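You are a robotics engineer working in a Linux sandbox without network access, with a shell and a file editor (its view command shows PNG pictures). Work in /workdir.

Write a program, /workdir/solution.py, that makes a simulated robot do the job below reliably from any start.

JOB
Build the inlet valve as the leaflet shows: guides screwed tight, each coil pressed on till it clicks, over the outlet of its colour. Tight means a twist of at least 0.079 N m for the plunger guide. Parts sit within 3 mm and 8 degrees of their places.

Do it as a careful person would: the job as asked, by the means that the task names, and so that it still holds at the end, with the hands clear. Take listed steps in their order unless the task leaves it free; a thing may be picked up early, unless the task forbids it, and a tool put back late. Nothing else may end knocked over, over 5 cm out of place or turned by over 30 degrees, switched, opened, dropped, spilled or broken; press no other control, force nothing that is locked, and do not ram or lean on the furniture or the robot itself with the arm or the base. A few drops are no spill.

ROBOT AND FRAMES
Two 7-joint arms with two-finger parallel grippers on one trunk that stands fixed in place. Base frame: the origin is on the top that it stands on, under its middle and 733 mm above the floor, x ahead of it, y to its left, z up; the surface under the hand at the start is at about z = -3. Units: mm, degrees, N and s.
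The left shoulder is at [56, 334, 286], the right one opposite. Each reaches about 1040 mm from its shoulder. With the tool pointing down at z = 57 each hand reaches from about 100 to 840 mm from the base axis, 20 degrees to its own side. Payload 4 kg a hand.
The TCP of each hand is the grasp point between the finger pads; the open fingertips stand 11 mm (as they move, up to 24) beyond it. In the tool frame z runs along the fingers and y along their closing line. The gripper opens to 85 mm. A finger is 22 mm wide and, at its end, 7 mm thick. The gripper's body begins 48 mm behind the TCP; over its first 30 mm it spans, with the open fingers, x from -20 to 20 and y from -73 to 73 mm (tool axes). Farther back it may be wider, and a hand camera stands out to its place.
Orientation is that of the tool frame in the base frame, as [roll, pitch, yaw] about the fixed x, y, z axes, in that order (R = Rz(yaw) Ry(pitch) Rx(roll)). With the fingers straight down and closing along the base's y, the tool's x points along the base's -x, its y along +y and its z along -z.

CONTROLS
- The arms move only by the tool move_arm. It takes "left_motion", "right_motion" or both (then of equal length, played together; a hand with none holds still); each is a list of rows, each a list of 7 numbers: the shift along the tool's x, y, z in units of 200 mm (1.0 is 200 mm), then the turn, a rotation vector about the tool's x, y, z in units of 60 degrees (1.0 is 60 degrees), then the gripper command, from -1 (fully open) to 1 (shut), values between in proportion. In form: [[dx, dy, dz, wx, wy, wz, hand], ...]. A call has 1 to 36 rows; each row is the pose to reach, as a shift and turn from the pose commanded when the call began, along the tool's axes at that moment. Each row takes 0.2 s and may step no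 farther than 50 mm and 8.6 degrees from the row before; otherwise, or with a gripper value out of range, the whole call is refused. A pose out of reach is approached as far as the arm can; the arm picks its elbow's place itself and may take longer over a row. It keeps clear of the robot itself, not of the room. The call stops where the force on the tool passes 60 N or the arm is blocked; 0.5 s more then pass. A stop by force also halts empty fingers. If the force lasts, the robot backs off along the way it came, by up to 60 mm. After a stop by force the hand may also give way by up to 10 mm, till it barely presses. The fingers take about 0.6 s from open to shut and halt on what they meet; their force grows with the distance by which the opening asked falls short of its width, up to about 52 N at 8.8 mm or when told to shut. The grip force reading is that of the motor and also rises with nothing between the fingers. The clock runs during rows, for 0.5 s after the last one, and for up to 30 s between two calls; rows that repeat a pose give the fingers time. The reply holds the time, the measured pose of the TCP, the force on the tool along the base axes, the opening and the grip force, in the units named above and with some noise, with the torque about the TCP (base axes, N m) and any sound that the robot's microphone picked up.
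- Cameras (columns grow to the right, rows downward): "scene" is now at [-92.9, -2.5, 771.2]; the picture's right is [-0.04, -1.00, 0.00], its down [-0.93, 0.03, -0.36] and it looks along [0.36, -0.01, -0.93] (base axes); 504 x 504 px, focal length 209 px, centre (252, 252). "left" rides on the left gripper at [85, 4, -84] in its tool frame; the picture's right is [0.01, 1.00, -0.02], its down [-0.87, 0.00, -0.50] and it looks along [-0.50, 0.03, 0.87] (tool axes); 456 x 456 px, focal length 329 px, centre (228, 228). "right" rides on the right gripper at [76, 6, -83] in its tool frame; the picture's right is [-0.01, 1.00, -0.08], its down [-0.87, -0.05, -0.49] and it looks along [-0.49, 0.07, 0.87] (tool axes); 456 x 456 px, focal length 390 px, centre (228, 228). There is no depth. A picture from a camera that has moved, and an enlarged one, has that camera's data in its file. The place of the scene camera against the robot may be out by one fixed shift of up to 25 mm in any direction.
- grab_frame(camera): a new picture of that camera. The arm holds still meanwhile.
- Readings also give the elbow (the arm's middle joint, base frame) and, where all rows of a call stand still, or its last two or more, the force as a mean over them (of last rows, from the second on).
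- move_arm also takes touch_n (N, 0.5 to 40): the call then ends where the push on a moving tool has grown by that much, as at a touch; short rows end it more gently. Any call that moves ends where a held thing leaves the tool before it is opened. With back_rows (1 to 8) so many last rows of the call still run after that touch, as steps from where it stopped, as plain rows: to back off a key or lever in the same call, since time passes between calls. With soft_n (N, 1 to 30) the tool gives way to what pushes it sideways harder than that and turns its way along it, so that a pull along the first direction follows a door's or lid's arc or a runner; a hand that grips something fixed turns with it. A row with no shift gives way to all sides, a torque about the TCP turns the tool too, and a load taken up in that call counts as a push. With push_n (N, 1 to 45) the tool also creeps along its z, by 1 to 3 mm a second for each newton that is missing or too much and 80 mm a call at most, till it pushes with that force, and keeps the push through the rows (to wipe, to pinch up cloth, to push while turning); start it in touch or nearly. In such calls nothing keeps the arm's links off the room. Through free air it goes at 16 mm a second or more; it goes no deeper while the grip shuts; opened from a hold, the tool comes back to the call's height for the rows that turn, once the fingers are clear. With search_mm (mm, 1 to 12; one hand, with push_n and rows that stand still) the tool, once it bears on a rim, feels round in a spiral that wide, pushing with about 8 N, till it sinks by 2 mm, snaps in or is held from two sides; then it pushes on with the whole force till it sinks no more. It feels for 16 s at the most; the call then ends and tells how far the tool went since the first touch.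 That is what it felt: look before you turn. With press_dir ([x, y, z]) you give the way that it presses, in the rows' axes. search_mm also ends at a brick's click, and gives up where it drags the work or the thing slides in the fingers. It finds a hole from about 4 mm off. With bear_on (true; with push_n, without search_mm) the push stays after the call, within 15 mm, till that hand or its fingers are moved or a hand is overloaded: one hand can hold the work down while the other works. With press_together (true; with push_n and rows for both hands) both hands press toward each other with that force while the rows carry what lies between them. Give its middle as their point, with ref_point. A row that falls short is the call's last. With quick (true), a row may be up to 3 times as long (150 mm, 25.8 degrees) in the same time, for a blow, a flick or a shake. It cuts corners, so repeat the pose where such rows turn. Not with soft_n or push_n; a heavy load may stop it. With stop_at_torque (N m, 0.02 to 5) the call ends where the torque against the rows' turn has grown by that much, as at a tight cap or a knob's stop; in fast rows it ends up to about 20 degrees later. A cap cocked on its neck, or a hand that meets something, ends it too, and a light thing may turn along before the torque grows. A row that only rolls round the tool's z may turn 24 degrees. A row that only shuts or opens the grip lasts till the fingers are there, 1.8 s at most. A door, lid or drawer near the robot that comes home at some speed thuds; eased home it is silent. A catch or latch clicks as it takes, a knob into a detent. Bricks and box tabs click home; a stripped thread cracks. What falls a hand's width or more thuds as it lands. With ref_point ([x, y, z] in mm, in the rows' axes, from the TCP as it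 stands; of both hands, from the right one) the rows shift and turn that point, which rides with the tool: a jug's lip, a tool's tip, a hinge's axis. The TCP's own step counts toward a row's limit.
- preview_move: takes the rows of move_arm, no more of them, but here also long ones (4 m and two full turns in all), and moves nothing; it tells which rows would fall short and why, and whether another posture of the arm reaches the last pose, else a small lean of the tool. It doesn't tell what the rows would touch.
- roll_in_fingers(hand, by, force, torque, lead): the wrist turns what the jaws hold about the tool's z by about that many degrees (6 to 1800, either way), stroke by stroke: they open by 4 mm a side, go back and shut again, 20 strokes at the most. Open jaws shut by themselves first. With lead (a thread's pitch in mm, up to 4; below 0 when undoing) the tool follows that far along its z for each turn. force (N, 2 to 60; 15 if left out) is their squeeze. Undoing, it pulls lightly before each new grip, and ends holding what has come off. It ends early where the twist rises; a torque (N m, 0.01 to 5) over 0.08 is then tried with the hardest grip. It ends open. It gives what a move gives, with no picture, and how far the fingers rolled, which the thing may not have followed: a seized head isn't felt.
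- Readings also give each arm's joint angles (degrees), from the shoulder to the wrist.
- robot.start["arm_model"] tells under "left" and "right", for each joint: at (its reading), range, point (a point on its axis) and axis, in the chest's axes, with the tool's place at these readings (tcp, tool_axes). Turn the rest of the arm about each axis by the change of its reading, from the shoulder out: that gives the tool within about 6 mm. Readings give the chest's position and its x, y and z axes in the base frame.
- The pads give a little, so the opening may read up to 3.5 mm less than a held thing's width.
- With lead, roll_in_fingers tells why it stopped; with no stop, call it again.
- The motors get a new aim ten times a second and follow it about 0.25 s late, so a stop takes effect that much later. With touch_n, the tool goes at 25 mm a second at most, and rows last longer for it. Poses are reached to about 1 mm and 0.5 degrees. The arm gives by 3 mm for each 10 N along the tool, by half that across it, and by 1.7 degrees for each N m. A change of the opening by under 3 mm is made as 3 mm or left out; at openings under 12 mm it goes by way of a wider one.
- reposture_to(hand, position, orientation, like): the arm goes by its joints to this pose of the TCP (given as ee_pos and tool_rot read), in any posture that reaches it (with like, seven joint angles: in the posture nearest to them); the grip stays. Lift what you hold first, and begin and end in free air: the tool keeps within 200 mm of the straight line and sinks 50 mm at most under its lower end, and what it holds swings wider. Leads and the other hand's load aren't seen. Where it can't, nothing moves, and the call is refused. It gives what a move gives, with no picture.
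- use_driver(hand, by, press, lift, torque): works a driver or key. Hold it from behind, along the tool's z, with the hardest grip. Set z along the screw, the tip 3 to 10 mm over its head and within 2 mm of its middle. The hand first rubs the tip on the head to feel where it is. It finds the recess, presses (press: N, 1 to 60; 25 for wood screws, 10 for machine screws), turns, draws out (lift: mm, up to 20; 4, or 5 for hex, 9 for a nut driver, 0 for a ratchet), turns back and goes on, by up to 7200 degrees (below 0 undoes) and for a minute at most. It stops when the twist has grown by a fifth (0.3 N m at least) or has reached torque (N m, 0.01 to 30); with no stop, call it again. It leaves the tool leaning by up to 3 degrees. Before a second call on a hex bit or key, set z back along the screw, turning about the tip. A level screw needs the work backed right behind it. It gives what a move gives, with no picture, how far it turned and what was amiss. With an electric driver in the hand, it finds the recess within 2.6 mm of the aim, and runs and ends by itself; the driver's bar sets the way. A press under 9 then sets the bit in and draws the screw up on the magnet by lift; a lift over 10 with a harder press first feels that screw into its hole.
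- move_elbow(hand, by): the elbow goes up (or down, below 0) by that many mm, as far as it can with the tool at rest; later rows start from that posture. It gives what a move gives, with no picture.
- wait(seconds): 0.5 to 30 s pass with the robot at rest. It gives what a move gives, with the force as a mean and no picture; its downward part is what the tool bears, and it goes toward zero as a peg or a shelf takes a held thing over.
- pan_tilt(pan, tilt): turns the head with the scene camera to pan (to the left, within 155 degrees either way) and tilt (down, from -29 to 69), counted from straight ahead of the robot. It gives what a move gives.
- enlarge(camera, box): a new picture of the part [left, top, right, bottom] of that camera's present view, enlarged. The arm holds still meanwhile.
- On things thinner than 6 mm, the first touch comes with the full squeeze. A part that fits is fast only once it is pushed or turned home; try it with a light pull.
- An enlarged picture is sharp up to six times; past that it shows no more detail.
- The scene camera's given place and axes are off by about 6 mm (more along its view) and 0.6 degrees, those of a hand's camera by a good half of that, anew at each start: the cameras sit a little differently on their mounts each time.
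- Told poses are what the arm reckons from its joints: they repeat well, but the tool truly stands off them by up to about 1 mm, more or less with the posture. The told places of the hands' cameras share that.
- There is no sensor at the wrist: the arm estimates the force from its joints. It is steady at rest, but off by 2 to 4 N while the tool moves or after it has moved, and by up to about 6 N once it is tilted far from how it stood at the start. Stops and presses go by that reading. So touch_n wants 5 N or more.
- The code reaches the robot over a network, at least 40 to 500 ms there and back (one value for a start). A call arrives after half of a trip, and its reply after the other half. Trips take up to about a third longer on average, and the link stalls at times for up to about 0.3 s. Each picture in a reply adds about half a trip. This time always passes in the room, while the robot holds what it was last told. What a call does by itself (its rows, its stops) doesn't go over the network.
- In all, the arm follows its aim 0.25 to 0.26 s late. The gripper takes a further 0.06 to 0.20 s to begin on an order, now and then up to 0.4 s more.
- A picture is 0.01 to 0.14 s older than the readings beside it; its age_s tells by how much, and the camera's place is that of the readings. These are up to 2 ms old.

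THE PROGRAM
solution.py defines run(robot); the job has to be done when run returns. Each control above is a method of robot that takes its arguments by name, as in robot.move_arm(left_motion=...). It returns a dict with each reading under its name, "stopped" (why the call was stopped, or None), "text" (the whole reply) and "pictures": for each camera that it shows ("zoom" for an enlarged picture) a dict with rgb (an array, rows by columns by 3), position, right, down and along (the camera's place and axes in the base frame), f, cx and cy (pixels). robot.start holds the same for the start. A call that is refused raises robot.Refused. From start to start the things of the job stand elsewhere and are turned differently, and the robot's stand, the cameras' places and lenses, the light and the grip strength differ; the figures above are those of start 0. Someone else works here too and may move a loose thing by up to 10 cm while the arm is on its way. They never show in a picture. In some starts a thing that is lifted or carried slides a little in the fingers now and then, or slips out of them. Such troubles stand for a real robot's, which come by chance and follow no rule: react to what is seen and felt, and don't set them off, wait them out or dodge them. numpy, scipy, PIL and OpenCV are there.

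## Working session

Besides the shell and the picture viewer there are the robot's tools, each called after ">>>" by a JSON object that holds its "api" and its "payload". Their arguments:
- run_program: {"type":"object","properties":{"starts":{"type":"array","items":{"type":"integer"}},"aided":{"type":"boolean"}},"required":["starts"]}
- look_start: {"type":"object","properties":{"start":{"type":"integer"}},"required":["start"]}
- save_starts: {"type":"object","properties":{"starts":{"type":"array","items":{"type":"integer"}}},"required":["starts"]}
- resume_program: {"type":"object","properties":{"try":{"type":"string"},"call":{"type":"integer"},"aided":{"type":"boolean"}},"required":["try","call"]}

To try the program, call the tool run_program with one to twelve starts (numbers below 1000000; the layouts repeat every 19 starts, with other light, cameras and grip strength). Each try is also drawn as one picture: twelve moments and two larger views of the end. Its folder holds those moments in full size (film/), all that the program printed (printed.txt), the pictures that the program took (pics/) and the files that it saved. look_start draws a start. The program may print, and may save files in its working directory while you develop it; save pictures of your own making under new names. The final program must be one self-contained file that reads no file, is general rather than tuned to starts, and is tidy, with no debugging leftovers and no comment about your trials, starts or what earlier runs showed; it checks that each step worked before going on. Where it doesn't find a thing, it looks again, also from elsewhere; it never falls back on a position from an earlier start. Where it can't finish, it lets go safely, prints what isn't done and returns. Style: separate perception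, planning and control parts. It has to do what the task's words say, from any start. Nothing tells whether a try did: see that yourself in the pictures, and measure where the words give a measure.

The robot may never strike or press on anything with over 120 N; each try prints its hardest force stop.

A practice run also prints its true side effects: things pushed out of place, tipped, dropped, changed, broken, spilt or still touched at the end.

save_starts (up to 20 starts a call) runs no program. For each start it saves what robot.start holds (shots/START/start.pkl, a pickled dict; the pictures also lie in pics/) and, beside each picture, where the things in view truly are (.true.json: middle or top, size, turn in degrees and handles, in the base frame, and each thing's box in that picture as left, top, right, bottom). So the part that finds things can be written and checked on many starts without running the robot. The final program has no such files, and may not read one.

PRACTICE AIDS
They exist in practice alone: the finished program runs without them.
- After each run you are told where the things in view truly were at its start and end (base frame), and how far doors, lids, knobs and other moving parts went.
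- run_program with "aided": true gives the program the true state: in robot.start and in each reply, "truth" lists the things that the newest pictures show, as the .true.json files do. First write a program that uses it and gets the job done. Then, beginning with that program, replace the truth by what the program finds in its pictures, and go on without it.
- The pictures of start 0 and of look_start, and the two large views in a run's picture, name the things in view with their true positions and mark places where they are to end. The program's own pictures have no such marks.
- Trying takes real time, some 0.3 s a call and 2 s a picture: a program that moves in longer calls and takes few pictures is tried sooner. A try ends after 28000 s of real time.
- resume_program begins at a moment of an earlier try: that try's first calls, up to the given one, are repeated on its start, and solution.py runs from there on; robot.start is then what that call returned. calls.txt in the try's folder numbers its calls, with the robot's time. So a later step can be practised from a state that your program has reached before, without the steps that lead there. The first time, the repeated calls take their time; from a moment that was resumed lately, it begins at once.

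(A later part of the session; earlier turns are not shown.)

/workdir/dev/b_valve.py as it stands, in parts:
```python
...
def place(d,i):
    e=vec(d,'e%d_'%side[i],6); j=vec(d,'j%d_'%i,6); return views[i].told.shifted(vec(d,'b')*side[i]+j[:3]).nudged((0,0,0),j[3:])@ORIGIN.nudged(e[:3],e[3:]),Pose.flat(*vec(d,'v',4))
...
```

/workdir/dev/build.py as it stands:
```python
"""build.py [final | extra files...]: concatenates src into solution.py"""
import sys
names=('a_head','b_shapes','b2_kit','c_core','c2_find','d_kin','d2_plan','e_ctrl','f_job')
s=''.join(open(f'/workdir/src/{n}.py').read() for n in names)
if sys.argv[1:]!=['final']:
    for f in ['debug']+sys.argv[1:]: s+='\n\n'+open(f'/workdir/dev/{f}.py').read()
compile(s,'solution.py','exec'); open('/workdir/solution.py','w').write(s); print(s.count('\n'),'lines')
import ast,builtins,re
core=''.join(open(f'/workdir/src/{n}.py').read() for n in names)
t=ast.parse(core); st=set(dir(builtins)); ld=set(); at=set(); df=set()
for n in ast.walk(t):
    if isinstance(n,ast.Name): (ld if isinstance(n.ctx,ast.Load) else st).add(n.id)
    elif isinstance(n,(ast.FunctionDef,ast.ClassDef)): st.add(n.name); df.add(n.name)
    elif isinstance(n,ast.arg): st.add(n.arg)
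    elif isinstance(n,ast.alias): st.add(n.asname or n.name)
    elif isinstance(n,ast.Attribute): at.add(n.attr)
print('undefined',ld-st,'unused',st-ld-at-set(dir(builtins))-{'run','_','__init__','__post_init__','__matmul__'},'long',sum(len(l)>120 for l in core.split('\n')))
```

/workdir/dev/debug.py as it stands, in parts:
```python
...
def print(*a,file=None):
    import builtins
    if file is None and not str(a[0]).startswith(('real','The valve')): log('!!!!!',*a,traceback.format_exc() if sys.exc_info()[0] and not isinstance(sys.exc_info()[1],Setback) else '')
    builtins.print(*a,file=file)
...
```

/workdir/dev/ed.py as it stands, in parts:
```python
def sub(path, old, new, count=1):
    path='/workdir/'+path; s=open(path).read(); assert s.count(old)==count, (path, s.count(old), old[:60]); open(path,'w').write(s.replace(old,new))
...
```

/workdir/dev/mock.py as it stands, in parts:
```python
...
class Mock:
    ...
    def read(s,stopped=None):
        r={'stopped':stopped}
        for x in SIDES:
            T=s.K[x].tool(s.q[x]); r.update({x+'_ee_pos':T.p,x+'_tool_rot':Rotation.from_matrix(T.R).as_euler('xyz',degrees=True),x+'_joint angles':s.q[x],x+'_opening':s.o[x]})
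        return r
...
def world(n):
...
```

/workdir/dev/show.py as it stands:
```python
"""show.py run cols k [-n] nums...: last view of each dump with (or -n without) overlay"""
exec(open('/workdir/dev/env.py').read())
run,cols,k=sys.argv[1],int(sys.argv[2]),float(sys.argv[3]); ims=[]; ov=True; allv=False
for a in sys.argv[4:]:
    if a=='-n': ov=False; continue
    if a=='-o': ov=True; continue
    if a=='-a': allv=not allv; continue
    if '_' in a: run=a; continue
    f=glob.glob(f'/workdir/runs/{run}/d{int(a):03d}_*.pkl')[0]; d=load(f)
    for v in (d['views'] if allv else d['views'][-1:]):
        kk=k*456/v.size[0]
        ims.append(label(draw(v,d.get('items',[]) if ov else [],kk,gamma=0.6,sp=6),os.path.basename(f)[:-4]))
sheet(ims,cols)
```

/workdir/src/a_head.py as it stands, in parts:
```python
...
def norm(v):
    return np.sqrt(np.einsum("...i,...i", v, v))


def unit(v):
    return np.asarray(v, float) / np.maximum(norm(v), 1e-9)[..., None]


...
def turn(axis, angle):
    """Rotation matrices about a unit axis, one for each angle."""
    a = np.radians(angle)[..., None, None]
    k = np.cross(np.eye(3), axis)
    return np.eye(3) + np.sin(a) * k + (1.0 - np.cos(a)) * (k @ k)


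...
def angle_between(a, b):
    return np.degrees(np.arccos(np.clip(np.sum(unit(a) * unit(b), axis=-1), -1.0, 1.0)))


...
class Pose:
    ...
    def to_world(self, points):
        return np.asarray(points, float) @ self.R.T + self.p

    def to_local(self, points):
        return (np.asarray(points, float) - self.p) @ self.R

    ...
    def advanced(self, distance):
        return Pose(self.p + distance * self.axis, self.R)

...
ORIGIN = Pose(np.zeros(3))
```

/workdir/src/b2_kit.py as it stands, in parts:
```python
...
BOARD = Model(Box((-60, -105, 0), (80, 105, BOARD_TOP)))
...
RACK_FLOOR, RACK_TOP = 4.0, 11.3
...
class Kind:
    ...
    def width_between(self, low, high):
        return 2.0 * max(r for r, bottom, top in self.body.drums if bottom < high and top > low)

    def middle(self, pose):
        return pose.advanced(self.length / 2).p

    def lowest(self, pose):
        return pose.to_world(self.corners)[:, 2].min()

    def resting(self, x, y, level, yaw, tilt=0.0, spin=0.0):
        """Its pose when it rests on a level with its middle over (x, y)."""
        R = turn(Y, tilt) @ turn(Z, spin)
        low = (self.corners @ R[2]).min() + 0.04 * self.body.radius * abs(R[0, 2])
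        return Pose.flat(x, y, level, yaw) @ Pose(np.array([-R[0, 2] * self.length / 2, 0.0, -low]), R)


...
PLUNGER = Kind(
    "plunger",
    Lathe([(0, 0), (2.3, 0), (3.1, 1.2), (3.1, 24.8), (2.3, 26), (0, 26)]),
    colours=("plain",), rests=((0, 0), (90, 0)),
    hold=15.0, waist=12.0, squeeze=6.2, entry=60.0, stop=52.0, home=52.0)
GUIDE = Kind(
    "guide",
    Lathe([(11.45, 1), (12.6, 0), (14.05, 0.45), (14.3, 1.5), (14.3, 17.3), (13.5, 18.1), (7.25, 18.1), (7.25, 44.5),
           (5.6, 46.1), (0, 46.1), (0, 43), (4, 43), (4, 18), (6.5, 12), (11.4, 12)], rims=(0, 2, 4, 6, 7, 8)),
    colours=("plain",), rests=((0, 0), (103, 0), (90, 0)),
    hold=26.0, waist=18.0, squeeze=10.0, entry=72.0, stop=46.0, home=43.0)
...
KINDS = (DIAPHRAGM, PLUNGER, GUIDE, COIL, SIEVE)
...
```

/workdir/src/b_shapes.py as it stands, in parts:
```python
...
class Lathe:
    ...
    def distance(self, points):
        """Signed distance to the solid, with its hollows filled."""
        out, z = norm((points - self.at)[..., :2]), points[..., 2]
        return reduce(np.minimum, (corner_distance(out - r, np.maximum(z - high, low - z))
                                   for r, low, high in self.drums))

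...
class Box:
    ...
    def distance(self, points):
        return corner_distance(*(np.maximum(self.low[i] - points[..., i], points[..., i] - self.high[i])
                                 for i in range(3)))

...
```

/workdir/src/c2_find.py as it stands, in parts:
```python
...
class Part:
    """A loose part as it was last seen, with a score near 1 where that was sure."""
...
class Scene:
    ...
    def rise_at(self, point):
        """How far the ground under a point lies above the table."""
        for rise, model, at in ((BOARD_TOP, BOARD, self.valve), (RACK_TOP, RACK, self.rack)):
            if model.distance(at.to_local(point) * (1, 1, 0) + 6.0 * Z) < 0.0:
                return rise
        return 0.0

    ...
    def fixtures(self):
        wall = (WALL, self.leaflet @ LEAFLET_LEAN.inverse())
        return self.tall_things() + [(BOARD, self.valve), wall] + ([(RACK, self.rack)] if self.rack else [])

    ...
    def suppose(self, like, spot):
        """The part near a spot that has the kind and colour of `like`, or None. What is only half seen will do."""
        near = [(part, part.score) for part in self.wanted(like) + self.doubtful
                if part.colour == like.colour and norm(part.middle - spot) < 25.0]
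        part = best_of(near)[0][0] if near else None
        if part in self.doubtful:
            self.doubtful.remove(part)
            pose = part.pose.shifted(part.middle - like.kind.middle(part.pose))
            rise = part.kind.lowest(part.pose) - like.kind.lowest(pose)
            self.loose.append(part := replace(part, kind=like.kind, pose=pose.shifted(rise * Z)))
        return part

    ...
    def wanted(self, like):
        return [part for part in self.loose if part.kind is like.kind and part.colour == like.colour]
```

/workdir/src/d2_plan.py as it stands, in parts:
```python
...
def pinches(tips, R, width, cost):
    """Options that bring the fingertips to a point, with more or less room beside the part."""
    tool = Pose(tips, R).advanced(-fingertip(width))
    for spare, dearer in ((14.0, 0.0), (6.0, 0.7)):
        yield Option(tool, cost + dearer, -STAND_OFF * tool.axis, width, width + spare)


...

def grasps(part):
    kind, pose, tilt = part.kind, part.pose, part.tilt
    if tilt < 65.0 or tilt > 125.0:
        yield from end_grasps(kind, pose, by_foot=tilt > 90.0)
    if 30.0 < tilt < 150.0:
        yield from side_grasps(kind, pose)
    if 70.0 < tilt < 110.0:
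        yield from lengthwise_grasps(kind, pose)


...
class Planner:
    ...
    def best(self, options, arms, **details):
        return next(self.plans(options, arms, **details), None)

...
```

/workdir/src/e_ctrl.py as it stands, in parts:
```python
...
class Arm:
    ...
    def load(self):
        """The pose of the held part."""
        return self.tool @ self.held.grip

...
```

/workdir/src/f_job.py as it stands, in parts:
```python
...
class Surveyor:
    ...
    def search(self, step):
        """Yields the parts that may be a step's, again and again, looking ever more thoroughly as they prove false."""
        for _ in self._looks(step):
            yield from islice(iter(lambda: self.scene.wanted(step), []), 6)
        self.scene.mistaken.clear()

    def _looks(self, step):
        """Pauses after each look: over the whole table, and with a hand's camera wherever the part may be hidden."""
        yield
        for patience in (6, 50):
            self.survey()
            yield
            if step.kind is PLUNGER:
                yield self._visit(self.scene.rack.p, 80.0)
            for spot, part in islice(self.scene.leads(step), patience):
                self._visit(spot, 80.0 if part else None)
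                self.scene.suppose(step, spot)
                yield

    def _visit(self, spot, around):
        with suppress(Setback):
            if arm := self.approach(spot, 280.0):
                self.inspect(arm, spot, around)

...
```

View /workdir/dev/m.png

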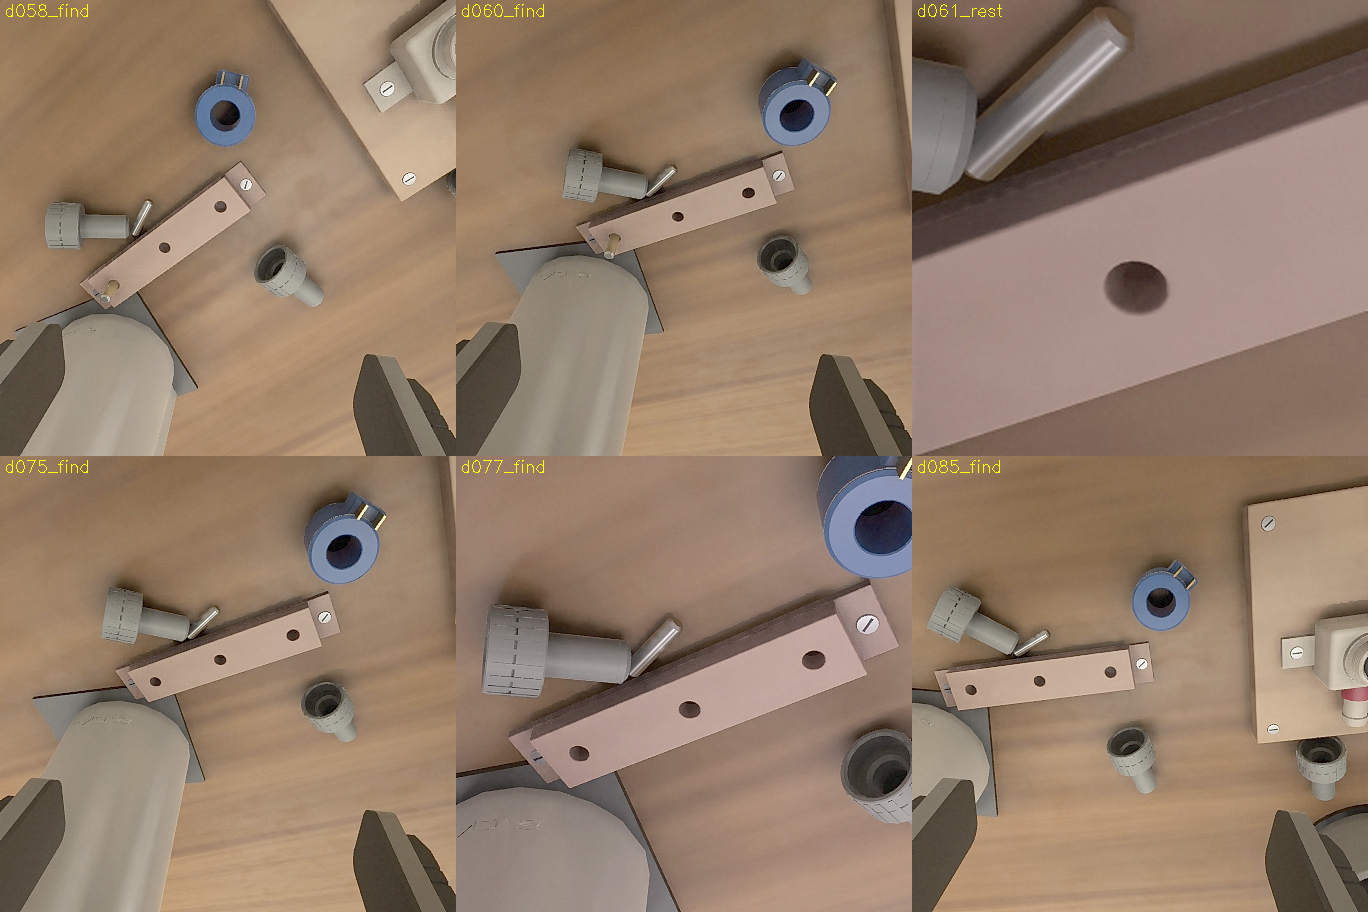

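```bash
cd /workdir; sed -n '297,350p' runs/041_start68/log.txt | sed 's/^\[\([0-9]*\) [^]]*\]/\1/; s/  */ /g; s/-\?0\. /0 /g; s/\[ /[/g; s/ \]/]/g' | cut -c1-260 | grep -v "held\|sock\|place\|let go"; python3 dev/show.py 040_start68 4 0.8 -n 63 65 67 69
```

```text
639 found cg(251,-251)0.94 cb(312,131)0.96 cr(69,-64)0.99 g/90(-60,52)0.65 s(131,-225)1.12 p/90(59,473)0.43 p/90(453,640)0.51 p/90(60,-491)0.35 p/90(483,640)0.51 d112_find
640 truth [('l plunger', [0.0, 0.0, 65.0], 179)]
640 go left [345. 89. 202.] tilt 0 yaw -140 cost 0.0/0.9 open 85.0 q [40 16 0 109 0 55 -80]
646 found cb(312,131)1.04 p/90(342,52)0.56 p/90(283,10)0.55 p/90(343,19)0.60 p/90(282,39)0.52 p/90(344,-12)0.61 p/90(341,79)0.61 p/90(285,-54)0.42 d113_find
646 go left [342. 62. 40.] tilt 20 yaw -90 cost 1.0/1.2 open 42.6 q [33 37 2 90 -12 71 -116]
649 found cb(312,131)1.02 p/90(341,79)0.41 d114_find
650 rest guid 0.16 d [1.1 -3.1 0] rot [0 0 6.9] ERR [75.6 38.8 -38.] tilt 0/90 d115_rest
650 go left [341. 91. 119.] tilt 0 yaw -40 cost 0.0/0.7 open 85.0 q [76 30 50 118 -32 46 -147]
653 rest guid 0.14 d [-7.9 -0.6 0] rot [0 0 1.9] ERR [66.5 41.3 -38.] tilt 0/90 d116_rest
653 free guid 0.09 d [3.2 -6.1 -12.3] rot [-7.5 -0.2 -1.9] ERR [69.7 35.2 -50.3] tilt 0/97 d117_free
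653 go right [329. 87. 118.] tilt 15 yaw 40 cost 0.7/2.1 open 85.0 q [60 30 0 108 11 28 151]
654 route left 2
662 rest guid 0.05 d [0 2.4 0] rot [0 0 -12.7] ERR [74.4 44.3 -38.] tilt 0/90 d118_rest
662 free guid 0.00 d [-2.2 11.5 -21.3] rot [-118.8 18.4 -90.9] ERR [72.2 55.8 -59.3] tilt 0/109 d119_free
662 go right [316. 65. 191.] tilt 0 yaw 20 cost 0.0/0.2 open 85.0 q [57 28 0 92 0 60 143]
665 found cb(311,131)1.02 d120_find
665 go left [353. 96. 31.] tilt 34 yaw -83 cost 14.0/17.2 open 20.5 q [17 44 2 88 -23 78 -98]
666 route right 2
673 found cb(312,131)1.01 p/90(345,34)0.41 p/90(342,78)0.38 d121_find
674 rest guid 0.16 d [-2. -4.4 0] rot [-0.1 0 -3.5] ERR [76.7 38.6 -52.2] tilt 0/90 d122_rest
674 go left [338. 93. 105.] tilt 0 yaw -80 cost 0.5/0.7 open 85.0 q [40 25 0 118 0 37 -140]
677 rest guid 0.13 d [-4.3 -6.1 0] rot [0 0 12.1] ERR [74.4 37. -52.2] tilt 0/90 d123_rest
677 free guid 0.06 d [-0.4 4.5 6.9] rot [-13.2 -2.3 1.6] ERR [74. 41.5 -45.3] tilt 0/103 d124_free
677 go right [326. 97. 104.] tilt 15 yaw 0 cost 0.7/1.8 open 85.0 q [66 36 0 100 21 40 98]
678 route left 2
686 rest guid 0.06 d [-0.3 2.1 0] rot [0 0 -11.3] ERR [78.4 45.1 -52.2] tilt 0/90 d125_rest
686 free guid 0.10 d [-5.2 -12.5 -6.] rot [-4.1 -8.3 10.7] ERR [73.2 32.5 -58.2] tilt 0/93 d126_free
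686 go right [42. 67. 177.] tilt 0 yaw -80 cost 0.0/0.6 open 85.0 q [92 21 0 107 0 52 8]
689 found d127_find
689 go right [58. 59. 31.] tilt 24 yaw -85 cost 11.8/14.7 open 20.5 q [75 38 2 91 -17 70 28]
690 preview right hand would fall short: row 2 (row 2: the arm would meet the robot's body; short by 12.0 mm and 0.0 degrees; no clear posture reaches the last pose from here; it does with the tool turned by [-1.0, 15.0, -3.0] degrees about the base axes)
692 preview right hand would fall short: row 2 (row 2: the arm would meet the robot's body; short by 12.0 mm and 0.0 degrees; no clear posture reaches the last pose from here; it does with the tool turned by [-2.0, 29.0, -6.0] degrees about the base axes)
692 !!!!! guide over the green outlet: the right hand cannot reach its goal 
692 ===== guide over the green outlet
692 go right [58. 59. 31.] tilt 24 yaw 95 cost 11.8/15.7 open 20.5 q [75 38 2 91 -17 70 -152]
694 preview right hand would fall short: row 2 (row 2: the arm would meet the robot's body; short by 12.0 mm and 0.0 degrees; no clear posture reaches the last pose from here; it does with the tool turned by [-21.0, 21.0, 3.0] degrees about the base axes)
694 !!!!! guide over the green outlet: the right hand cannot reach its goal 
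694 ===== guide over the green outlet
694 go right [59. 46. 142.] tilt 0 yaw 160 cost 0.0/0.3 open 85.0 q [90 22 0 114 0 44 -110]
697 found cr(70,-63)0.77 p/90(-69,63)0.51 p/90(-62,60)0.36 d128_find
698 rest guid 0.06 d [2.2 2.9 0] rot [0 0 -2.] ERR [114.7 -4.1 1.8] tilt 104/90 d129_rest
698 go right [49. 82. 104.] tilt 15 yaw -100 cost 0.6/1.3 open 85.0 q [89 38 0 95 -3 62 -8]
701 rest guid 0.08 d [0.1 0.4 0] rot [0 0 2.5] ERR [112.5 -6.6 1.8] tilt 104/90 d130_rest
701 free guid 0.02 d [-14.8 -19.3 -2.8] rot [17.6 -2.3 10.7] ERR [97.7 -25.9 -1.] tilt 104/73 d131_free
701 go right [93. 108. 84.] tilt 45 yaw -140 cost 1.8/2.1 open 85.0 q [71 60 0 68 -21 93 -24]
704 rest guid 0.08 d [-4.8 -13.4 0] rot [0 0 8.] ERR [107.6 -20.4 1.8] tilt 104/90 d132_rest
704 free guid 0.04 d [-5.5 -14.8 -4.1] rot [5.7 -1.5 -12.6] ERR [102.2 -35.2 -2.3] tilt 104/84 d133_free
705 route right 3
721 found cg(252,-251)0.94 cb(312,131)0.96 cr(69,-65)0.99 g/90(-60,52)0.65 s(131,-225)1.12 p/90(59,474)0.43 p/90(453,640)0.50 p/90(60,-490)0.35 p/90(489,651)0.52 p/90(480,651)0.43 d134_find
722 truth []
722 go left [345. 89. 202.] tilt 0 yaw -140 cost 0.0/0.9 open 85.0 q [40 16 0 109 0 55 -80]
727 found cb(312,131)1.04 p/90(342,36)0.58 p/90(283,10)0.55 p/90(344,3)0.61 p/90(282,38)0.51 p/90(341,79)0.63 p/90(344,-21)0.55 p/90(342,55)0.43 d135_find
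727 go left [329. 85. 44.] tilt 0 yaw -90 cost 1.0/1.3 open 42.6 q [42 19 0 115 0 46 -132]
730 found cb(312,130)1.05 d136_find
```

View /workdir/dev/m.png

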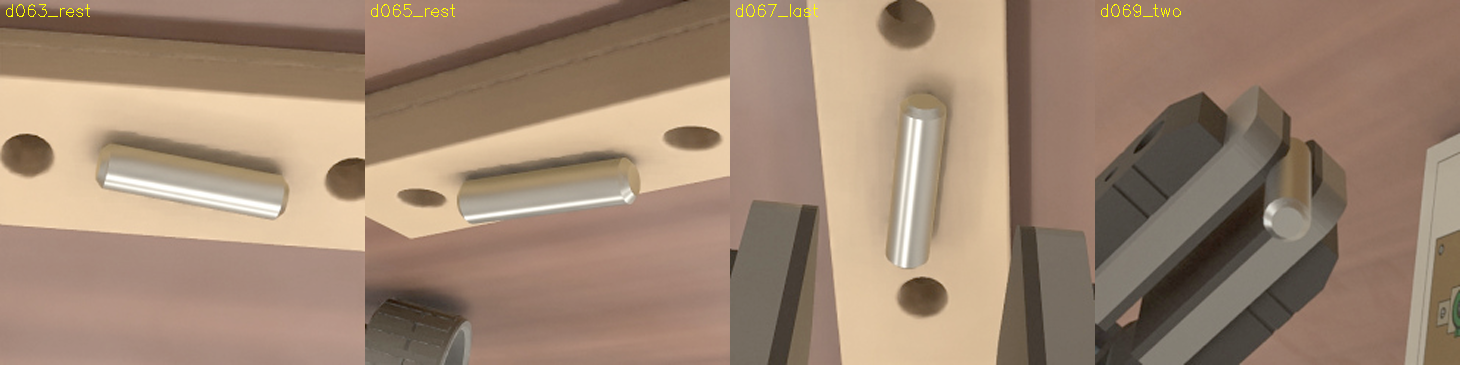

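```bash
cd /workdir; sed -n '278,297p' runs/041_start68/log.txt | sed 's/^\[\([0-9]*\) [^]]*\]/\1/; s/  */ /g; s/-\?0\. /0 /g; s/\[ /[/g; s/ \]/]/g' | cut -c1-260 | grep -v "held\|sock\|place\|let go"; cat dev/t_grasp.py; cat dev/env.py | head -40
```

```text
594 route right 2
596 go left [264. -17. 92.] tilt 0 yaw 167 cost 0.0/1.7 open 22.5 q [59 22 0 106 0 53 -47]
604 move_arm l [264.3, -16.7, 98.9] F [0.1, 3.3, 0.7] o 14.0 touch []
605 move_arm l {'push_n': 8.0, 'search_mm': 2.5} [263.6, -16.1, 94.9] F [6.6, -0.1, 3.8] o 13.7 {'the left tool went since the first touch': [-1.2, 0.6, -4.2]} []
609 roll_in_fingers l [263.8, -16.7, 89.2] F [-0.7, 2.4, -2.6] o 22.0 the twist at the wrist rose to the torque asked for {'fingers rolled': 694.0, 'strokes': 6} []
611 seat guid 0.74 d [0.2 -0.3 0] rot [0 -0.1 0] ERR [-0.1 -0.6 -0.3] tilt 0/0 d109_seat
611 examined guide over the blue outlet 43.00003806868753
611 ===== guide over the green outlet
611 go right [-62. 70 30.] tilt 24 yaw -110 cost 11.8/14.6 open 20.5 q [88 61 -60 73 46 97 -74]
612 route left 2
614 route right 3
621 found g/103(-61,50)0.68 p/90(-179,43)0.50 p/90(-180,91)0.49 p/90(-176,-49)0.52 p/90(-180,74)0.36 p/90(-197,21)0.41 p/90(-175,-84)0.51 d/103(-70,53)0.39 d110_find
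622 rest guid 0.66 d [-0.3 -1.2 0] rot [-0.7 0.1 -4.7] ERR [-0.5 -0.5 -0.3] tilt 104/104 d111_rest
623 route right 3
639 found cg(251,-251)0.94 cb(312,131)0.96 cr(69,-64)0.99 g/90(-60,52)0.65 s(131,-225)1.12 p/90(59,473)0.43 p/90(453,640)0.51 p/90(60,-491)0.35 p/90(483,640)0.51 d112_find
exec(open('/workdir/dev/mock.py').read())
for n in map(int,sys.argv[1:]):
    S,P,arms,R=world(95+n); out=[]
    for p in S.loose:
        t=time.time(); pl=P.best(grasps(p),arms,but=p); t=time.time()-t
        if pl is None or pl.cost>3.5:
            out.append('%s(%d,%d) %s %.1fs'%(p.kind.name[0],*p.middle[:2],'NONE' if pl is None else '%s %.1f/%.1f gap %.1f'%(pl.arm.side[0],pl.option.cost,pl.cost,P._hand_gap(pl.option,S.fixtures()+[(a.chain.pedestal,ORIGIN) for a in arms])),t))
    print(n,*out,sep=' | ',flush=True)
import os
for _f in ('a_head','b_shapes','b2_kit','c_core','c2_find','d_kin','d2_plan','e_ctrl','f_job'):
    _p=f'/workdir/src/{_f}.py'
    if os.path.exists(_p): exec(compile(open(_p).read(),_p,'exec'))
import pickle,time,glob,sys,json
np.set_printoptions(suppress=True,precision=2,linewidth=200)
def draw(view,items,k=1,gamma=0.8,sp=3):
    im=cv2.resize((255*(np.clip(view.rgb,0,255)/255)**gamma).astype(np.uint8),None,fx=k,fy=k,interpolation=cv2.INTER_CUBIC if k>1 else cv2.INTER_AREA)[...,::-1].copy()
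    for m,pose in items:
        _,px,_=view.outline(m,pose,max(0.8,sp/k/view.pixels_per_mm(pose.p)))
        for u,v in (px+.5)*k-.5:
            if abs(u)<5000 and abs(v)<5000: cv2.circle(im,(int(round(u*8)),int(round(v*8))),5,(0,255,0),-1,cv2.LINE_AA,3)
    return im
def sheet(ims,cols,out='/workdir/dev/m.png'):
    h=max(i.shape[0] for i in ims); w=max(i.shape[1] for i in ims)
    ims=[cv2.copyMakeBorder(i,0,h-i.shape[0],0,w-i.shape[1],0) for i in ims]
    while len(ims)%cols: ims.append(ims[0]*0)
    cv2.imwrite(out,np.vstack([np.hstack(ims[i:i+cols]) for i in range(0,len(ims),cols)]))
def label(im,t,at=(4,16)): cv2.putText(im,str(t),at,0,.55,(0,255,255),1); return im
def mosaic(n):
    m=pickle.load(open(f'/workdir/data/m{n}.pkl','rb')); v=View.of(m); v.m=m
    v.table=float(np.mean([t['foot_top_z'][0] for t in m['truth'] if 'coil' in t['name']])); return v
def fake_start(m): return {'arm_model':m['arm_model'],'chest position':[-0.1,-0.1,285.9],'chest axes':np.eye(3).tolist()}
def robot_cover(m):
    out=[(MAST,ORIGIN)]
    for s,y in zip(SIDES,(1,-1)):
        K=Kinematics(fake_start(m),s); sws=np.array([0,15,-15,30,-30,45,-45]*2); n=len(sws)
        q,ok=K.solve(np.tile([80,y*660,380.],(n,1)),np.tile(turn(Z,-90*y)@DOWN,(n,1,1)),sws)
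        out.append((K.bulk(q[ok][0]),ORIGIN))
    return out
def tmid(t):
    c=np.array(t['centre'],float)
    if 'coil' in t['name']: c[:2]-=3*turn(Z,t['yaw']+90)[:2,0]
    return c
def tkind(t): return ([k for k in KINDS if t["name"].endswith(k.name)]+[None])[0]
def named(n):
    if isinstance(n,tuple): return hand_model(n[1],n[2])
    for k in KINDS:
        if k.name==n: return k.model
    return globals().get(n) or (MANIFOLD if n=='manifold' else None)
```

```bash
cd /workdir; cat dev/mock.py; cat > dev/t_mc.py <<'EOF'
"""parts that have rolled against something: is there a grasp?"""
exec(open('/workdir/dev/mock.py').read())
if len(sys.argv)>3: exec(open(sys.argv[3]).read())
res=[]
for n in range(int(sys.argv[1]),int(sys.argv[2])):
    S,P,arms,R=world(95+n); rng=np.random.default_rng(n); S.loose=[]
    things=S.fixtures()+[(a.chain.pedestal,ORIGIN) for a in arms]
    names=['manifold','leaflet','mast','board','wall','rack','base','base']
    for kind in KINDS:
        while True:
            tilt,spin=kind.rests[rng.integers(len(kind.rests))]
            if tilt%180==0 and (kind in(PLUNGER,GUIDE) or rng.random()<0.5): continue
            yaw=rng.uniform(0,360); at=S.valve.p+rng.uniform(-220,220,3)*(1,1,0); rise=S.rise_at(at)
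            if rise==RACK_TOP: continue
            d=turn(Z,rng.uniform(0,360))@X; hit=None
            for k in range(200):
                if S.rise_at(at+k*d)!=rise: break
                pose=kind.resting(*(at+k*d)[:2],S.table+rise,yaw,tilt,spin)
                g=[m.distance(p.to_local(pose.to_world(kind.corners))).min() if not(rise and m is BOARD) else 9 for m,p in things]
                if min(g)<0.7: hit=int(np.argmin(g)); break
            if hit is not None and k>0: break
        part=Part(kind,'plain',pose,1.0); t=time.time(); pl=P.best(grasps(part),arms,but=part)
        res.append((n,kind.name,tilt,names[hit],part.middle[:2].round().tolist(),S.valve.to_local(part.middle)[:2].round().tolist(),None if pl is None else round(pl.option.cost,1),round(time.time()-t,1)))
pickle.dump(res,open('/tmp/mc_%s.pkl'%sys.argv[1],'wb'))
EOF
cat > dev/mc.sh <<'EOF'
cd /workdir; export OMP_NUM_THREADS=1; (python3 dev/t_mc.py 0 10 $1 & python3 dev/t_mc.py 10 19 $1; wait)
python3 - <<'E'
import pickle,collections
r=pickle.load(open('/tmp/mc_0.pkl','rb'))+pickle.load(open('/tmp/mc_10.pkl','rb'))
c=collections.Counter(x[3] for x in r); f=collections.Counter(x[3] for x in r if x[6] is None)
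print({k:(f[k],c[k]) for k in c},'time',sum(x[7] for x in r))
for x in r:
    if x[6] is None: print(*x)
E
EOF
time bash dev/mc.sh
```

```text
exec(open('/workdir/dev/env.py').read())
class Mock:
    class Refused(Exception): pass
    def __init__(s,m):
        s.start=fake_start(m); s.K={x:Kinematics(s.start,x) for x in SIDES}; s.q={}; s.o={x:85. for x in SIDES}; s.t=0; s.rep=0; s.grip={}
        for x in SIDES: s.q[x]=s.K[x].hanging(105*np.sign(s.K[x].base[1]),290,400)
        s.start.update(s.read())
    def read(s,stopped=None):
        r={'stopped':stopped}
        for x in SIDES:
            T=s.K[x].tool(s.q[x]); r.update({x+'_ee_pos':T.p,x+'_tool_rot':Rotation.from_matrix(T.R).as_euler('xyz',degrees=True),x+'_joint angles':s.q[x],x+'_opening':s.o[x]})
        return r
    def move_arm(s,left_motion=None,right_motion=None,**k):
        x='left' if left_motion else 'right'; rows=left_motion or right_motion; T=s.K[x].tool(s.q[x]); s.t+=.5+.2*len(rows)
        for r in rows:
            P=T.nudged(np.array(r[:3])*200,np.array(r[3:6])*60); q,ok=s.K[x].follow(s.q[x][None],P.p,P.R)
            if not ok[0] or s.K[x].margin(q)[0]<0: print('      LIMIT',x,q.round()); break
            s.q[x]=q[0]
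        s.o[x]=max((1-r[6])*42.5,s.grip.get(x,0)); return s.read()
    def grab_frame(s,camera): return {'pictures':{camera:dict(rgb=np.zeros((8,8,3)),right=X,down=Y,along=Z,position=Z,f=300,cx=4,cy=4)}}
    def preview_move(s,**k): return {'every row is in reach':1}
    def reposture_to(s,hand,like,**k): s.t+=1+np.abs(s.q[hand]-like).max()/20; s.rep+=1; s.q[hand]=np.array(like); return s.read()
def world(n):
    m=pickle.load(open(f'/workdir/data/m{n}.pkl','rb')); _,V,K,Lf=[Pose(*a) for a in pickle.load(open(f'/workdir/data/w{n}.pkl','rb'))]
    S=Scene(V,Lf); S.rack=K; lv=V.p[2]
    for t in filter(tkind,m['truth']):
        k=tkind(t); c=tmid(t); col=t['name'].split()[0] if k is COIL else k.colours[0]
        S.loose.append(Part(k,col,k.resting(*c[:2],lv+4*(k is PLUNGER),t['yaw']+90*(k is COIL),103*(k is GUIDE)),1))
    g=Surveyor.GRID+lv*Z; S.bare=g[(norm(g-V.p)<350)&(g[:,0]>100)]
    R=Mock(m); link=Link(R); arms=[Arm(link,x) for x in SIDES]
    return S,Planner(S,arms),arms,R
{'mast': (1, 7), 'leaflet': (10, 19), 'board': (13, 40), 'manifold': (4, 12), 'base': (4, 10), 'rack': (1, 7)} time 220.2
0 diaphragm 103 mast [54.0, 34.0] [-331.0, 33.0] None 3.6
0 plunger 90 leaflet [609.0, 84.0] [222.0, 104.0] None 3.0
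1 plunger 90 leaflet [478.0, -46.0] [205.0, -6.0] None 3.2
2 diaphragm 103 board [388.0, -105.0] [90.0, -59.0] None 4.8
2 plunger 90 base [88.0, -264.0] [-181.0, -264.0] None 2.9
2 sieve 90 board [273.0, -147.0] [-18.0, -119.0] None 4.9
4 diaphragm 180 manifold [287.0, 103.0] [24.0, 38.0] None 7.4
4 plunger 90 board [192.0, 154.0] [-63.0, 102.0] None 5.4
5 plunger 90 board [432.0, -60.0] [59.0, -110.0] None 5.0
5 coil 90 leaflet [589.0, 237.0] [190.0, 200.0] None 3.4
5 sieve 90 leaflet [602.0, -77.0] [230.0, -111.0] None 2.7
6 plunger 90 board [96.0, 97.0] [-70.0, 99.0] None 6.0
7 plunger 90 board [251.0, -83.0] [26.0, -110.0] None 5.2
7 sieve 75 board [250.0, 153.0] [-21.0, 121.0] None 5.2
8 plunger 90 manifold [296.0, 49.0] [-40.0, -39.0] None 5.1
9 sieve 75 board [378.0, 12.0] [94.0, -20.0] None 5.2
10 plunger 90 leaflet [534.0, -318.0] [240.0, -226.0] None 2.6
10 sieve 90 manifold [397.0, -88.0] [59.0, -27.0] None 5.2
11 diaphragm 103 rack [235.0, 182.0] [-24.0, 199.0] None 4.0
12 plunger 90 leaflet [453.0, -78.0] [205.0, -97.0] None 3.1
12 guide 90 base [25.0, 254.0] [-270.0, 166.0] None 3.0
13 diaphragm 180 base [105.0, -266.0] [-122.0, -207.0] None 4.7
13 plunger 90 leaflet [428.0, 113.0] [193.0, 178.0] None 3.1
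14 plunger 90 manifold [262.0, 70.0] [-29.0, 77.0] None 5.6
15 plunger 90 board [282.0, -109.0] [-66.0, -90.0] None 5.2
15 coil 90 leaflet [536.0, -35.0] [197.0, -64.0] None 3.8
15 sieve 90 board [269.0, -81.0] [-73.0, -60.0] None 5.2
16 diaphragm 103 board [283.0, -23.0] [-70.0, -45.0] None 5.1
16 plunger 90 leaflet [572.0, -17.0] [218.0, -66.0] None 3.0
16 sieve 75 board [433.0, 131.0] [93.0, 95.0] None 5.3
17 plunger 90 base [87.0, 267.0] [-183.0, 207.0] None 3.3
18 plunger 90 board [241.0, 74.0] [-69.0, 54.0] None 5.3
18 coil 90 leaflet [507.0, -74.0] [209.0, -67.0] None 3.5
real	2m6.345s
user	4m0.948s
sys	0m0.185s
```

```bash
cd /workdir; cat > /tmp/x1.py <<'EOF'
def side_grasps(kind, pose):
    """Grasps across a lying part. Those near its foot leave its top free for the other hand."""
    across = unit(np.cross(pose.axis, Z))
    frame = np.column_stack([pose.axis, across, np.cross(pose.axis, across)])
    heights = [(kind.waist - 11.0 + share * (kind.length - kind.waist), dearer)
               for share, dearer in ((0.0, 0.0), (0.2, 2.0), (0.5, 8.0), (1.0, 9.0))]
    for (height, dearer), roll, pitch, half_turn, depth in product(
            heights + [(-5.0, 12.0), (kind.length + 5.0, 13.0)], (0, 10, -10, 20, -20, 32, -32),
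            (0, 13, -13, 26, -26, 40, -40), (0, 180), (0.65, 0.45, 0.3)):
        width = kind.width_between(height - 11.0, height + 11.0)
        R = frame @ turn(X, roll) @ turn(Y, pitch) @ turn(Z, half_turn)
        cost = dearer + angle_between(R[:, 2], -Z) / 20.0 + abs(pitch) / 15.0 + 5.0 * (0.65 - depth)
        yield from pinches(pose.advanced(height).p + (depth * width / 2 + 0.4) * R[:, 2], R, width, cost)


def lengthwise_grasps(kind, pose):
    """Grasps by the two ends of a lying part, which serve only to move it to an easier place."""
    along = unit(pose.axis * (1, 1, 0))
    middle = kind.middle(pose) * (1, 1, 0) + kind.lowest(pose) * Z
    for lean, y, aside in product((0, 15, -15, 30, -30, 42, -42), (along, -along), (0.0, 5.0, -5.0, 9.0, -9.0)):
        R = np.column_stack([np.cross(y, -Z), y, -Z]) @ turn(Y, lean)
        tips = middle + (2.5 + 11.0 * abs(R[2, 0])) * Z + 3.0 * R[:, 2] * (1, 1, 0) + aside * np.cross(y, Z)
        yield from pinches(tips, R, kind.length + 1.0, 9.0 + abs(lean) / 10.0 + abs(aside) / 2.0)
EOF
bash dev/mc.sh /tmp/x1.py
```

```text
{'mast': (1, 7), 'leaflet': (1, 19), 'board': (3, 40), 'manifold': (3, 12), 'base': (2, 10), 'rack': (1, 7)} time 252.0
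0 diaphragm 103 mast [54.0, 34.0] [-331.0, 33.0] None 5.2
2 plunger 90 base [88.0, -264.0] [-181.0, -264.0] None 4.5
4 diaphragm 180 manifold [287.0, 103.0] [24.0, 38.0] None 7.2
6 plunger 90 board [96.0, 97.0] [-70.0, 99.0] None 8.9
7 plunger 90 board [251.0, -83.0] [26.0, -110.0] None 8.1
8 plunger 90 manifold [296.0, 49.0] [-40.0, -39.0] None 7.8
11 diaphragm 103 rack [235.0, 182.0] [-24.0, 199.0] None 5.8
13 diaphragm 180 base [105.0, -266.0] [-122.0, -207.0] None 4.6
13 plunger 90 leaflet [428.0, 113.0] [193.0, 178.0] None 4.7
14 plunger 90 manifold [262.0, 70.0] [-29.0, 77.0] None 8.2
18 plunger 90 board [241.0, 74.0] [-69.0, 54.0] None 8.1
```

```bash
cd /workdir; cat dev/ed.py; cat > /tmp/e.py <<'EOF'
exec(open('/workdir/dev/ed.py').read())
s=open('src/d2_plan.py').read()
a=s.index('def side_grasps'); b=s.index('def grasps(part)')
open('src/d2_plan.py','w').write(s[:a]+open('/tmp/x1.py').read()+'\n\n'+s[b:])
sub('src/f_job.py','''        for _ in self._looks(step):
            yield from islice''','''        for lead in self._looks(step):
            if lead:
                yield [lead]
            yield from islice''')
sub('src/f_job.py','''        """Pauses after each look: over the whole table, and with a hand's camera wherever the part may be hidden."""
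''','''        """Looks over the whole table, and with a hand's camera wherever the part may be hidden.

        After each look it yields what it has made out at the spot that it went to see, if anything.
        """
''')
sub('src/f_job.py','''                yield self._visit(self.scene.rack.p, 80.0)
''','''                self._visit(self.scene.rack.p, 80.0)
                yield
''')
sub('src/f_job.py','''                self.scene.suppose(step, spot)
                yield
''','''                yield self.scene.suppose(step, spot)
''')
sub('src/c2_find.py','''        near = [(part, part.score) for part in self.wanted(like) + self.doubtful
''','''        near = [(part, part.score - norm(part.middle - spot) / 80.0) for part in self.wanted(like) + self.doubtful
''')
EOF
python3 /tmp/e.py; python3 dev/build.py drop; sed -i 's/>1700/>1500/' dev/debug.py; python3 dev/build.py drop
```

```text
def sub(path, old, new, count=1):
    path='/workdir/'+path; s=open(path).read(); assert s.count(old)==count, (path, s.count(old), old[:60]); open(path,'w').write(s.replace(old,new))
def cut(path, start, end, new):
    path='/workdir/'+path; s=open(path).read(); assert s.count(start)==1,(path,s.count(start),start); i=s.index(start); j=s.index(end,i) if end else len(s); open(path,'w').write(s[:i]+new+s[j:])
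2457 lines
undefined {'setback', 'refusal'} unused set() long 0
2457 lines
undefined {'setback', 'refusal'} unused set() long 0
```

>>> {"api": "run_program", "payload": {"starts": [101,97], "aided": true}}

```text
start 101: the program ran to its end; ended at 3149 s after 1486 calls; force stops 0; side effects: none; picture: runs/042_start101/film.png
truly, at the start (base frame, mm): valve diaphragm middle [265.0, 67.0, 5.0], turned 153.0 degrees; inlet sieve middle [233.0, -101.0, 8.0], turned 41.0 degrees; plunger guide middle [85.0, 57.0, 9.0], turned -158.0 degrees; red valve coil middle [156.0, -230.0, 11.0], turned -64.0 degrees; plunger guide middle [164.0, 278.0, 9.0], turned -120.0 degrees; blue valve coil middle [192.0, 172.0, 11.0], turned -127.0 degrees; plunger guide middle [78.0, 179.0, 9.0], turned -158.0 degrees; green valve coil middle [307.0, -162.0, 11.0], turned 24.0 degrees; inlet valve leaflet middle [468.0, 40.0, 130.0], turned -81.0 degrees
truly, at the end (base frame, mm): inlet sieve middle [233.0, -101.0, 8.0], turned 41.0 degrees; plunger guide middle [197.0, -36.0, 64.0], turned 149.0 degrees; red valve coil middle [176.0, 66.0, 72.0], turned -77.0 degrees; plunger guide middle [185.0, 15.0, 64.0], turned -107.0 degrees; blue valve coil middle [218.0, 62.0, 26.0], turned 43.0 degrees; plunger guide middle [173.0, 65.0, 64.0], turned -149.0 degrees; green valve coil middle [307.0, -162.0, 11.0], turned 24.0 degrees
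diaphragm over the blue outlet: the diaphragm slipped out of the fingers
plunger over the blue outlet: the plunger slipped out of the fingers
guide over the blue outlet: the guide slipped out of the fingers
coil over the blue outlet: the coil slipped out of the fingers
coil over the blue outlet: no coil was found that could be gripped
coil over the blue outlet: no coil was found that could be gripped
Not done: coil over the blue outlet, coil over the green outlet, sieve in the inlet.
real 2850 s

start 97: the program ran to its end; ended at 1782 s after 973 calls; force stops 0; side effects: none; picture: runs/042_start97/film.png
truly, at the start (base frame, mm): valve diaphragm middle [386.0, 343.0, 1.0], turned 90.0 degrees; steel plunger middle [351.0, 245.0, 11.0], turned -99.0 degrees; valve diaphragm middle [366.0, 74.0, 1.0], turned 6.0 degrees; steel plunger middle [345.0, 200.0, 11.0], turned -99.0 degrees; steel plunger middle [337.0, 137.0, 11.0], turned -95.0 degrees; plunger guide middle [474.0, 174.0, 5.0], turned 146.0 degrees; red valve coil middle [71.0, -74.0, 7.0], turned 46.0 degrees; plunger guide middle [591.0, 180.0, 5.0], turned 153.0 degrees; blue valve coil middle [177.0, -234.0, 7.0], turned -17.0 degrees; plunger guide middle [413.0, -127.0, 5.0], turned -60.0 degrees; green valve coil middle [267.0, -328.0, 7.0], turned -158.0 degrees; inlet valve leaflet middle [620.0, -139.0, 126.0], turned -98.0 degrees
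truly, at the end (base frame, mm): inlet sieve middle [364.0, -41.0, 51.0], turned 66.0 degrees; plunger guide middle [301.0, -83.0, 60.0], turned 102.0 degrees; red valve coil middle [320.0, 19.0, 68.0], turned -99.0 degrees; blue valve coil middle [312.0, -32.0, 68.0], turned -99.0 degrees; plunger guide middle [317.0, 19.0, 60.0], turned 143.0 degrees; green valve coil middle [304.0, -84.0, 68.0], turned -98.0 degrees
diaphragm over the blue outlet: the diaphragm slipped out of the fingers
plunger over the blue outlet: the plunger slipped out of the fingers
guide over the blue outlet: the guide slipped out of the fingers
coil over the blue outlet: the coil slipped out of the fingers
sieve in the inlet: the sieve slipped out of the fingers
The valve is built.
real 1578 s
```

```bash
cd /workdir; n=$(grep -n "TEST RELEASE coil" runs/042_start101/log.txt | cut -d: -f1); sed -n "$n,$((n+32))p" runs/042_start101/log.txt | sed 's/^\[\([0-9]*\) [^]]*\]/\1/; s/  */ /g; s/-\?0\. /0 /g; s/\[ /[/g; s/ \]/]/g; s/ q \[.*//' | cut -c1-200 | grep -v "route\|held\|sock\|place\|let go"
```

```text
969 !!!!! TEST RELEASE coil [11. 41. 143.]
970 !!!!! coil over the blue outlet: the coil slipped out of the fingers 
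987 found cg(307,-164)0.94 cb(220,58)0.72 s(233,-100)1.03 p(163,404)0.42 p(163,-406)0.37 d221_find
988 truth []
988 go left [193. 20 177.] tilt 0 yaw 60 cost 0.0/1.1 open 85.0
994 seat coil 0.19 d [1.6 -0.7 0] rot [0.1 0.2 73.] ERR [13. -51.4 -0.5] tilt 0/0 d222_seat
994 go left [200 9. 176.] tilt 15 yaw 140 cost 0.6/1.1 open 85.0
997 seat coil 0.23 d [-0.3 0.1 0] rot [-0.3 -0.8 -43.5] ERR [11.1 -50.6 -0.5] tilt 0/1 d223_seat
997 free coil 0.12 d [5. -2.5 -13.9] rot [84.2 -136.1 -41.2] ERR [16. -53.1 -14.4] tilt 0/147 d224_free
997 go left [244. 20 156.] tilt 45 yaw -180 cost 1.8/2.0 open 85.0
1000 seat coil 0.26 d [0.9 0.8 0] rot [0.4 0.1 -8.5] ERR [12.3 -49.8 -0.5] tilt 0/0 d225_seat
1000 free coil 0.15 d [-3.9 -0.7 -2.2] rot [28.7 177.7 3.1] ERR [8.3 -50.5 -2.7] tilt 0/178 d226_free
1000 examined coil over the blue outlet None
1000 ===== coil over the blue outlet
1000 go right [226. 69. 43.] tilt 15 yaw -120 cost 5.5/9.5 open 36.8
1009 found cb(220,58)0.76 d227_find
1010 rest coil 0.73 d [-0.4 0 0] rot [-0.3 0.5 -2.6] ERR [-0.2 -1. -1.3] tilt 0/1 d228_rest
1026 found cg(307,-164)0.94 cb(220,58)0.71 s(233,-100)1.04 p(162,404)0.39 p(161,-405)0.35 d229_find
1027 truth []
1027 go left [242. 72. 200.] tilt 0 yaw -160 cost 0.0/1.0 open 85.0
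1032 found cb(219,59)0.85 p/90(211,-10)0.50 d230_find
1032 go left [224. 66. 154.] tilt 0 yaw -160 cost 0.0/0.1 open 85.0
1035 found g(220,59)0.51 p(210,75)0.47 d231_find
1036 rest coil 0.67 d [0.1 0.1 0] rot [0.5 0.4 -2.2] ERR [-0.3 -0.5 -1.3] tilt 0/1 d232_rest
1036 go left [115. 41. 173.] tilt 0 yaw 160 cost 0.0/0.2 open 85.0
1039 found cb(220,59)0.64 p/90(198,45)0.49 d233_find
1039 go left [70 41. 173.] tilt 0 yaw 160 cost 0.0/0.2 open 85.0
1042 found d234_find
```

```bash
cd /workdir; python3 dev/show.py 042_start101 3 1 -n 227 230 -o 228
```

```text
(no output)
```

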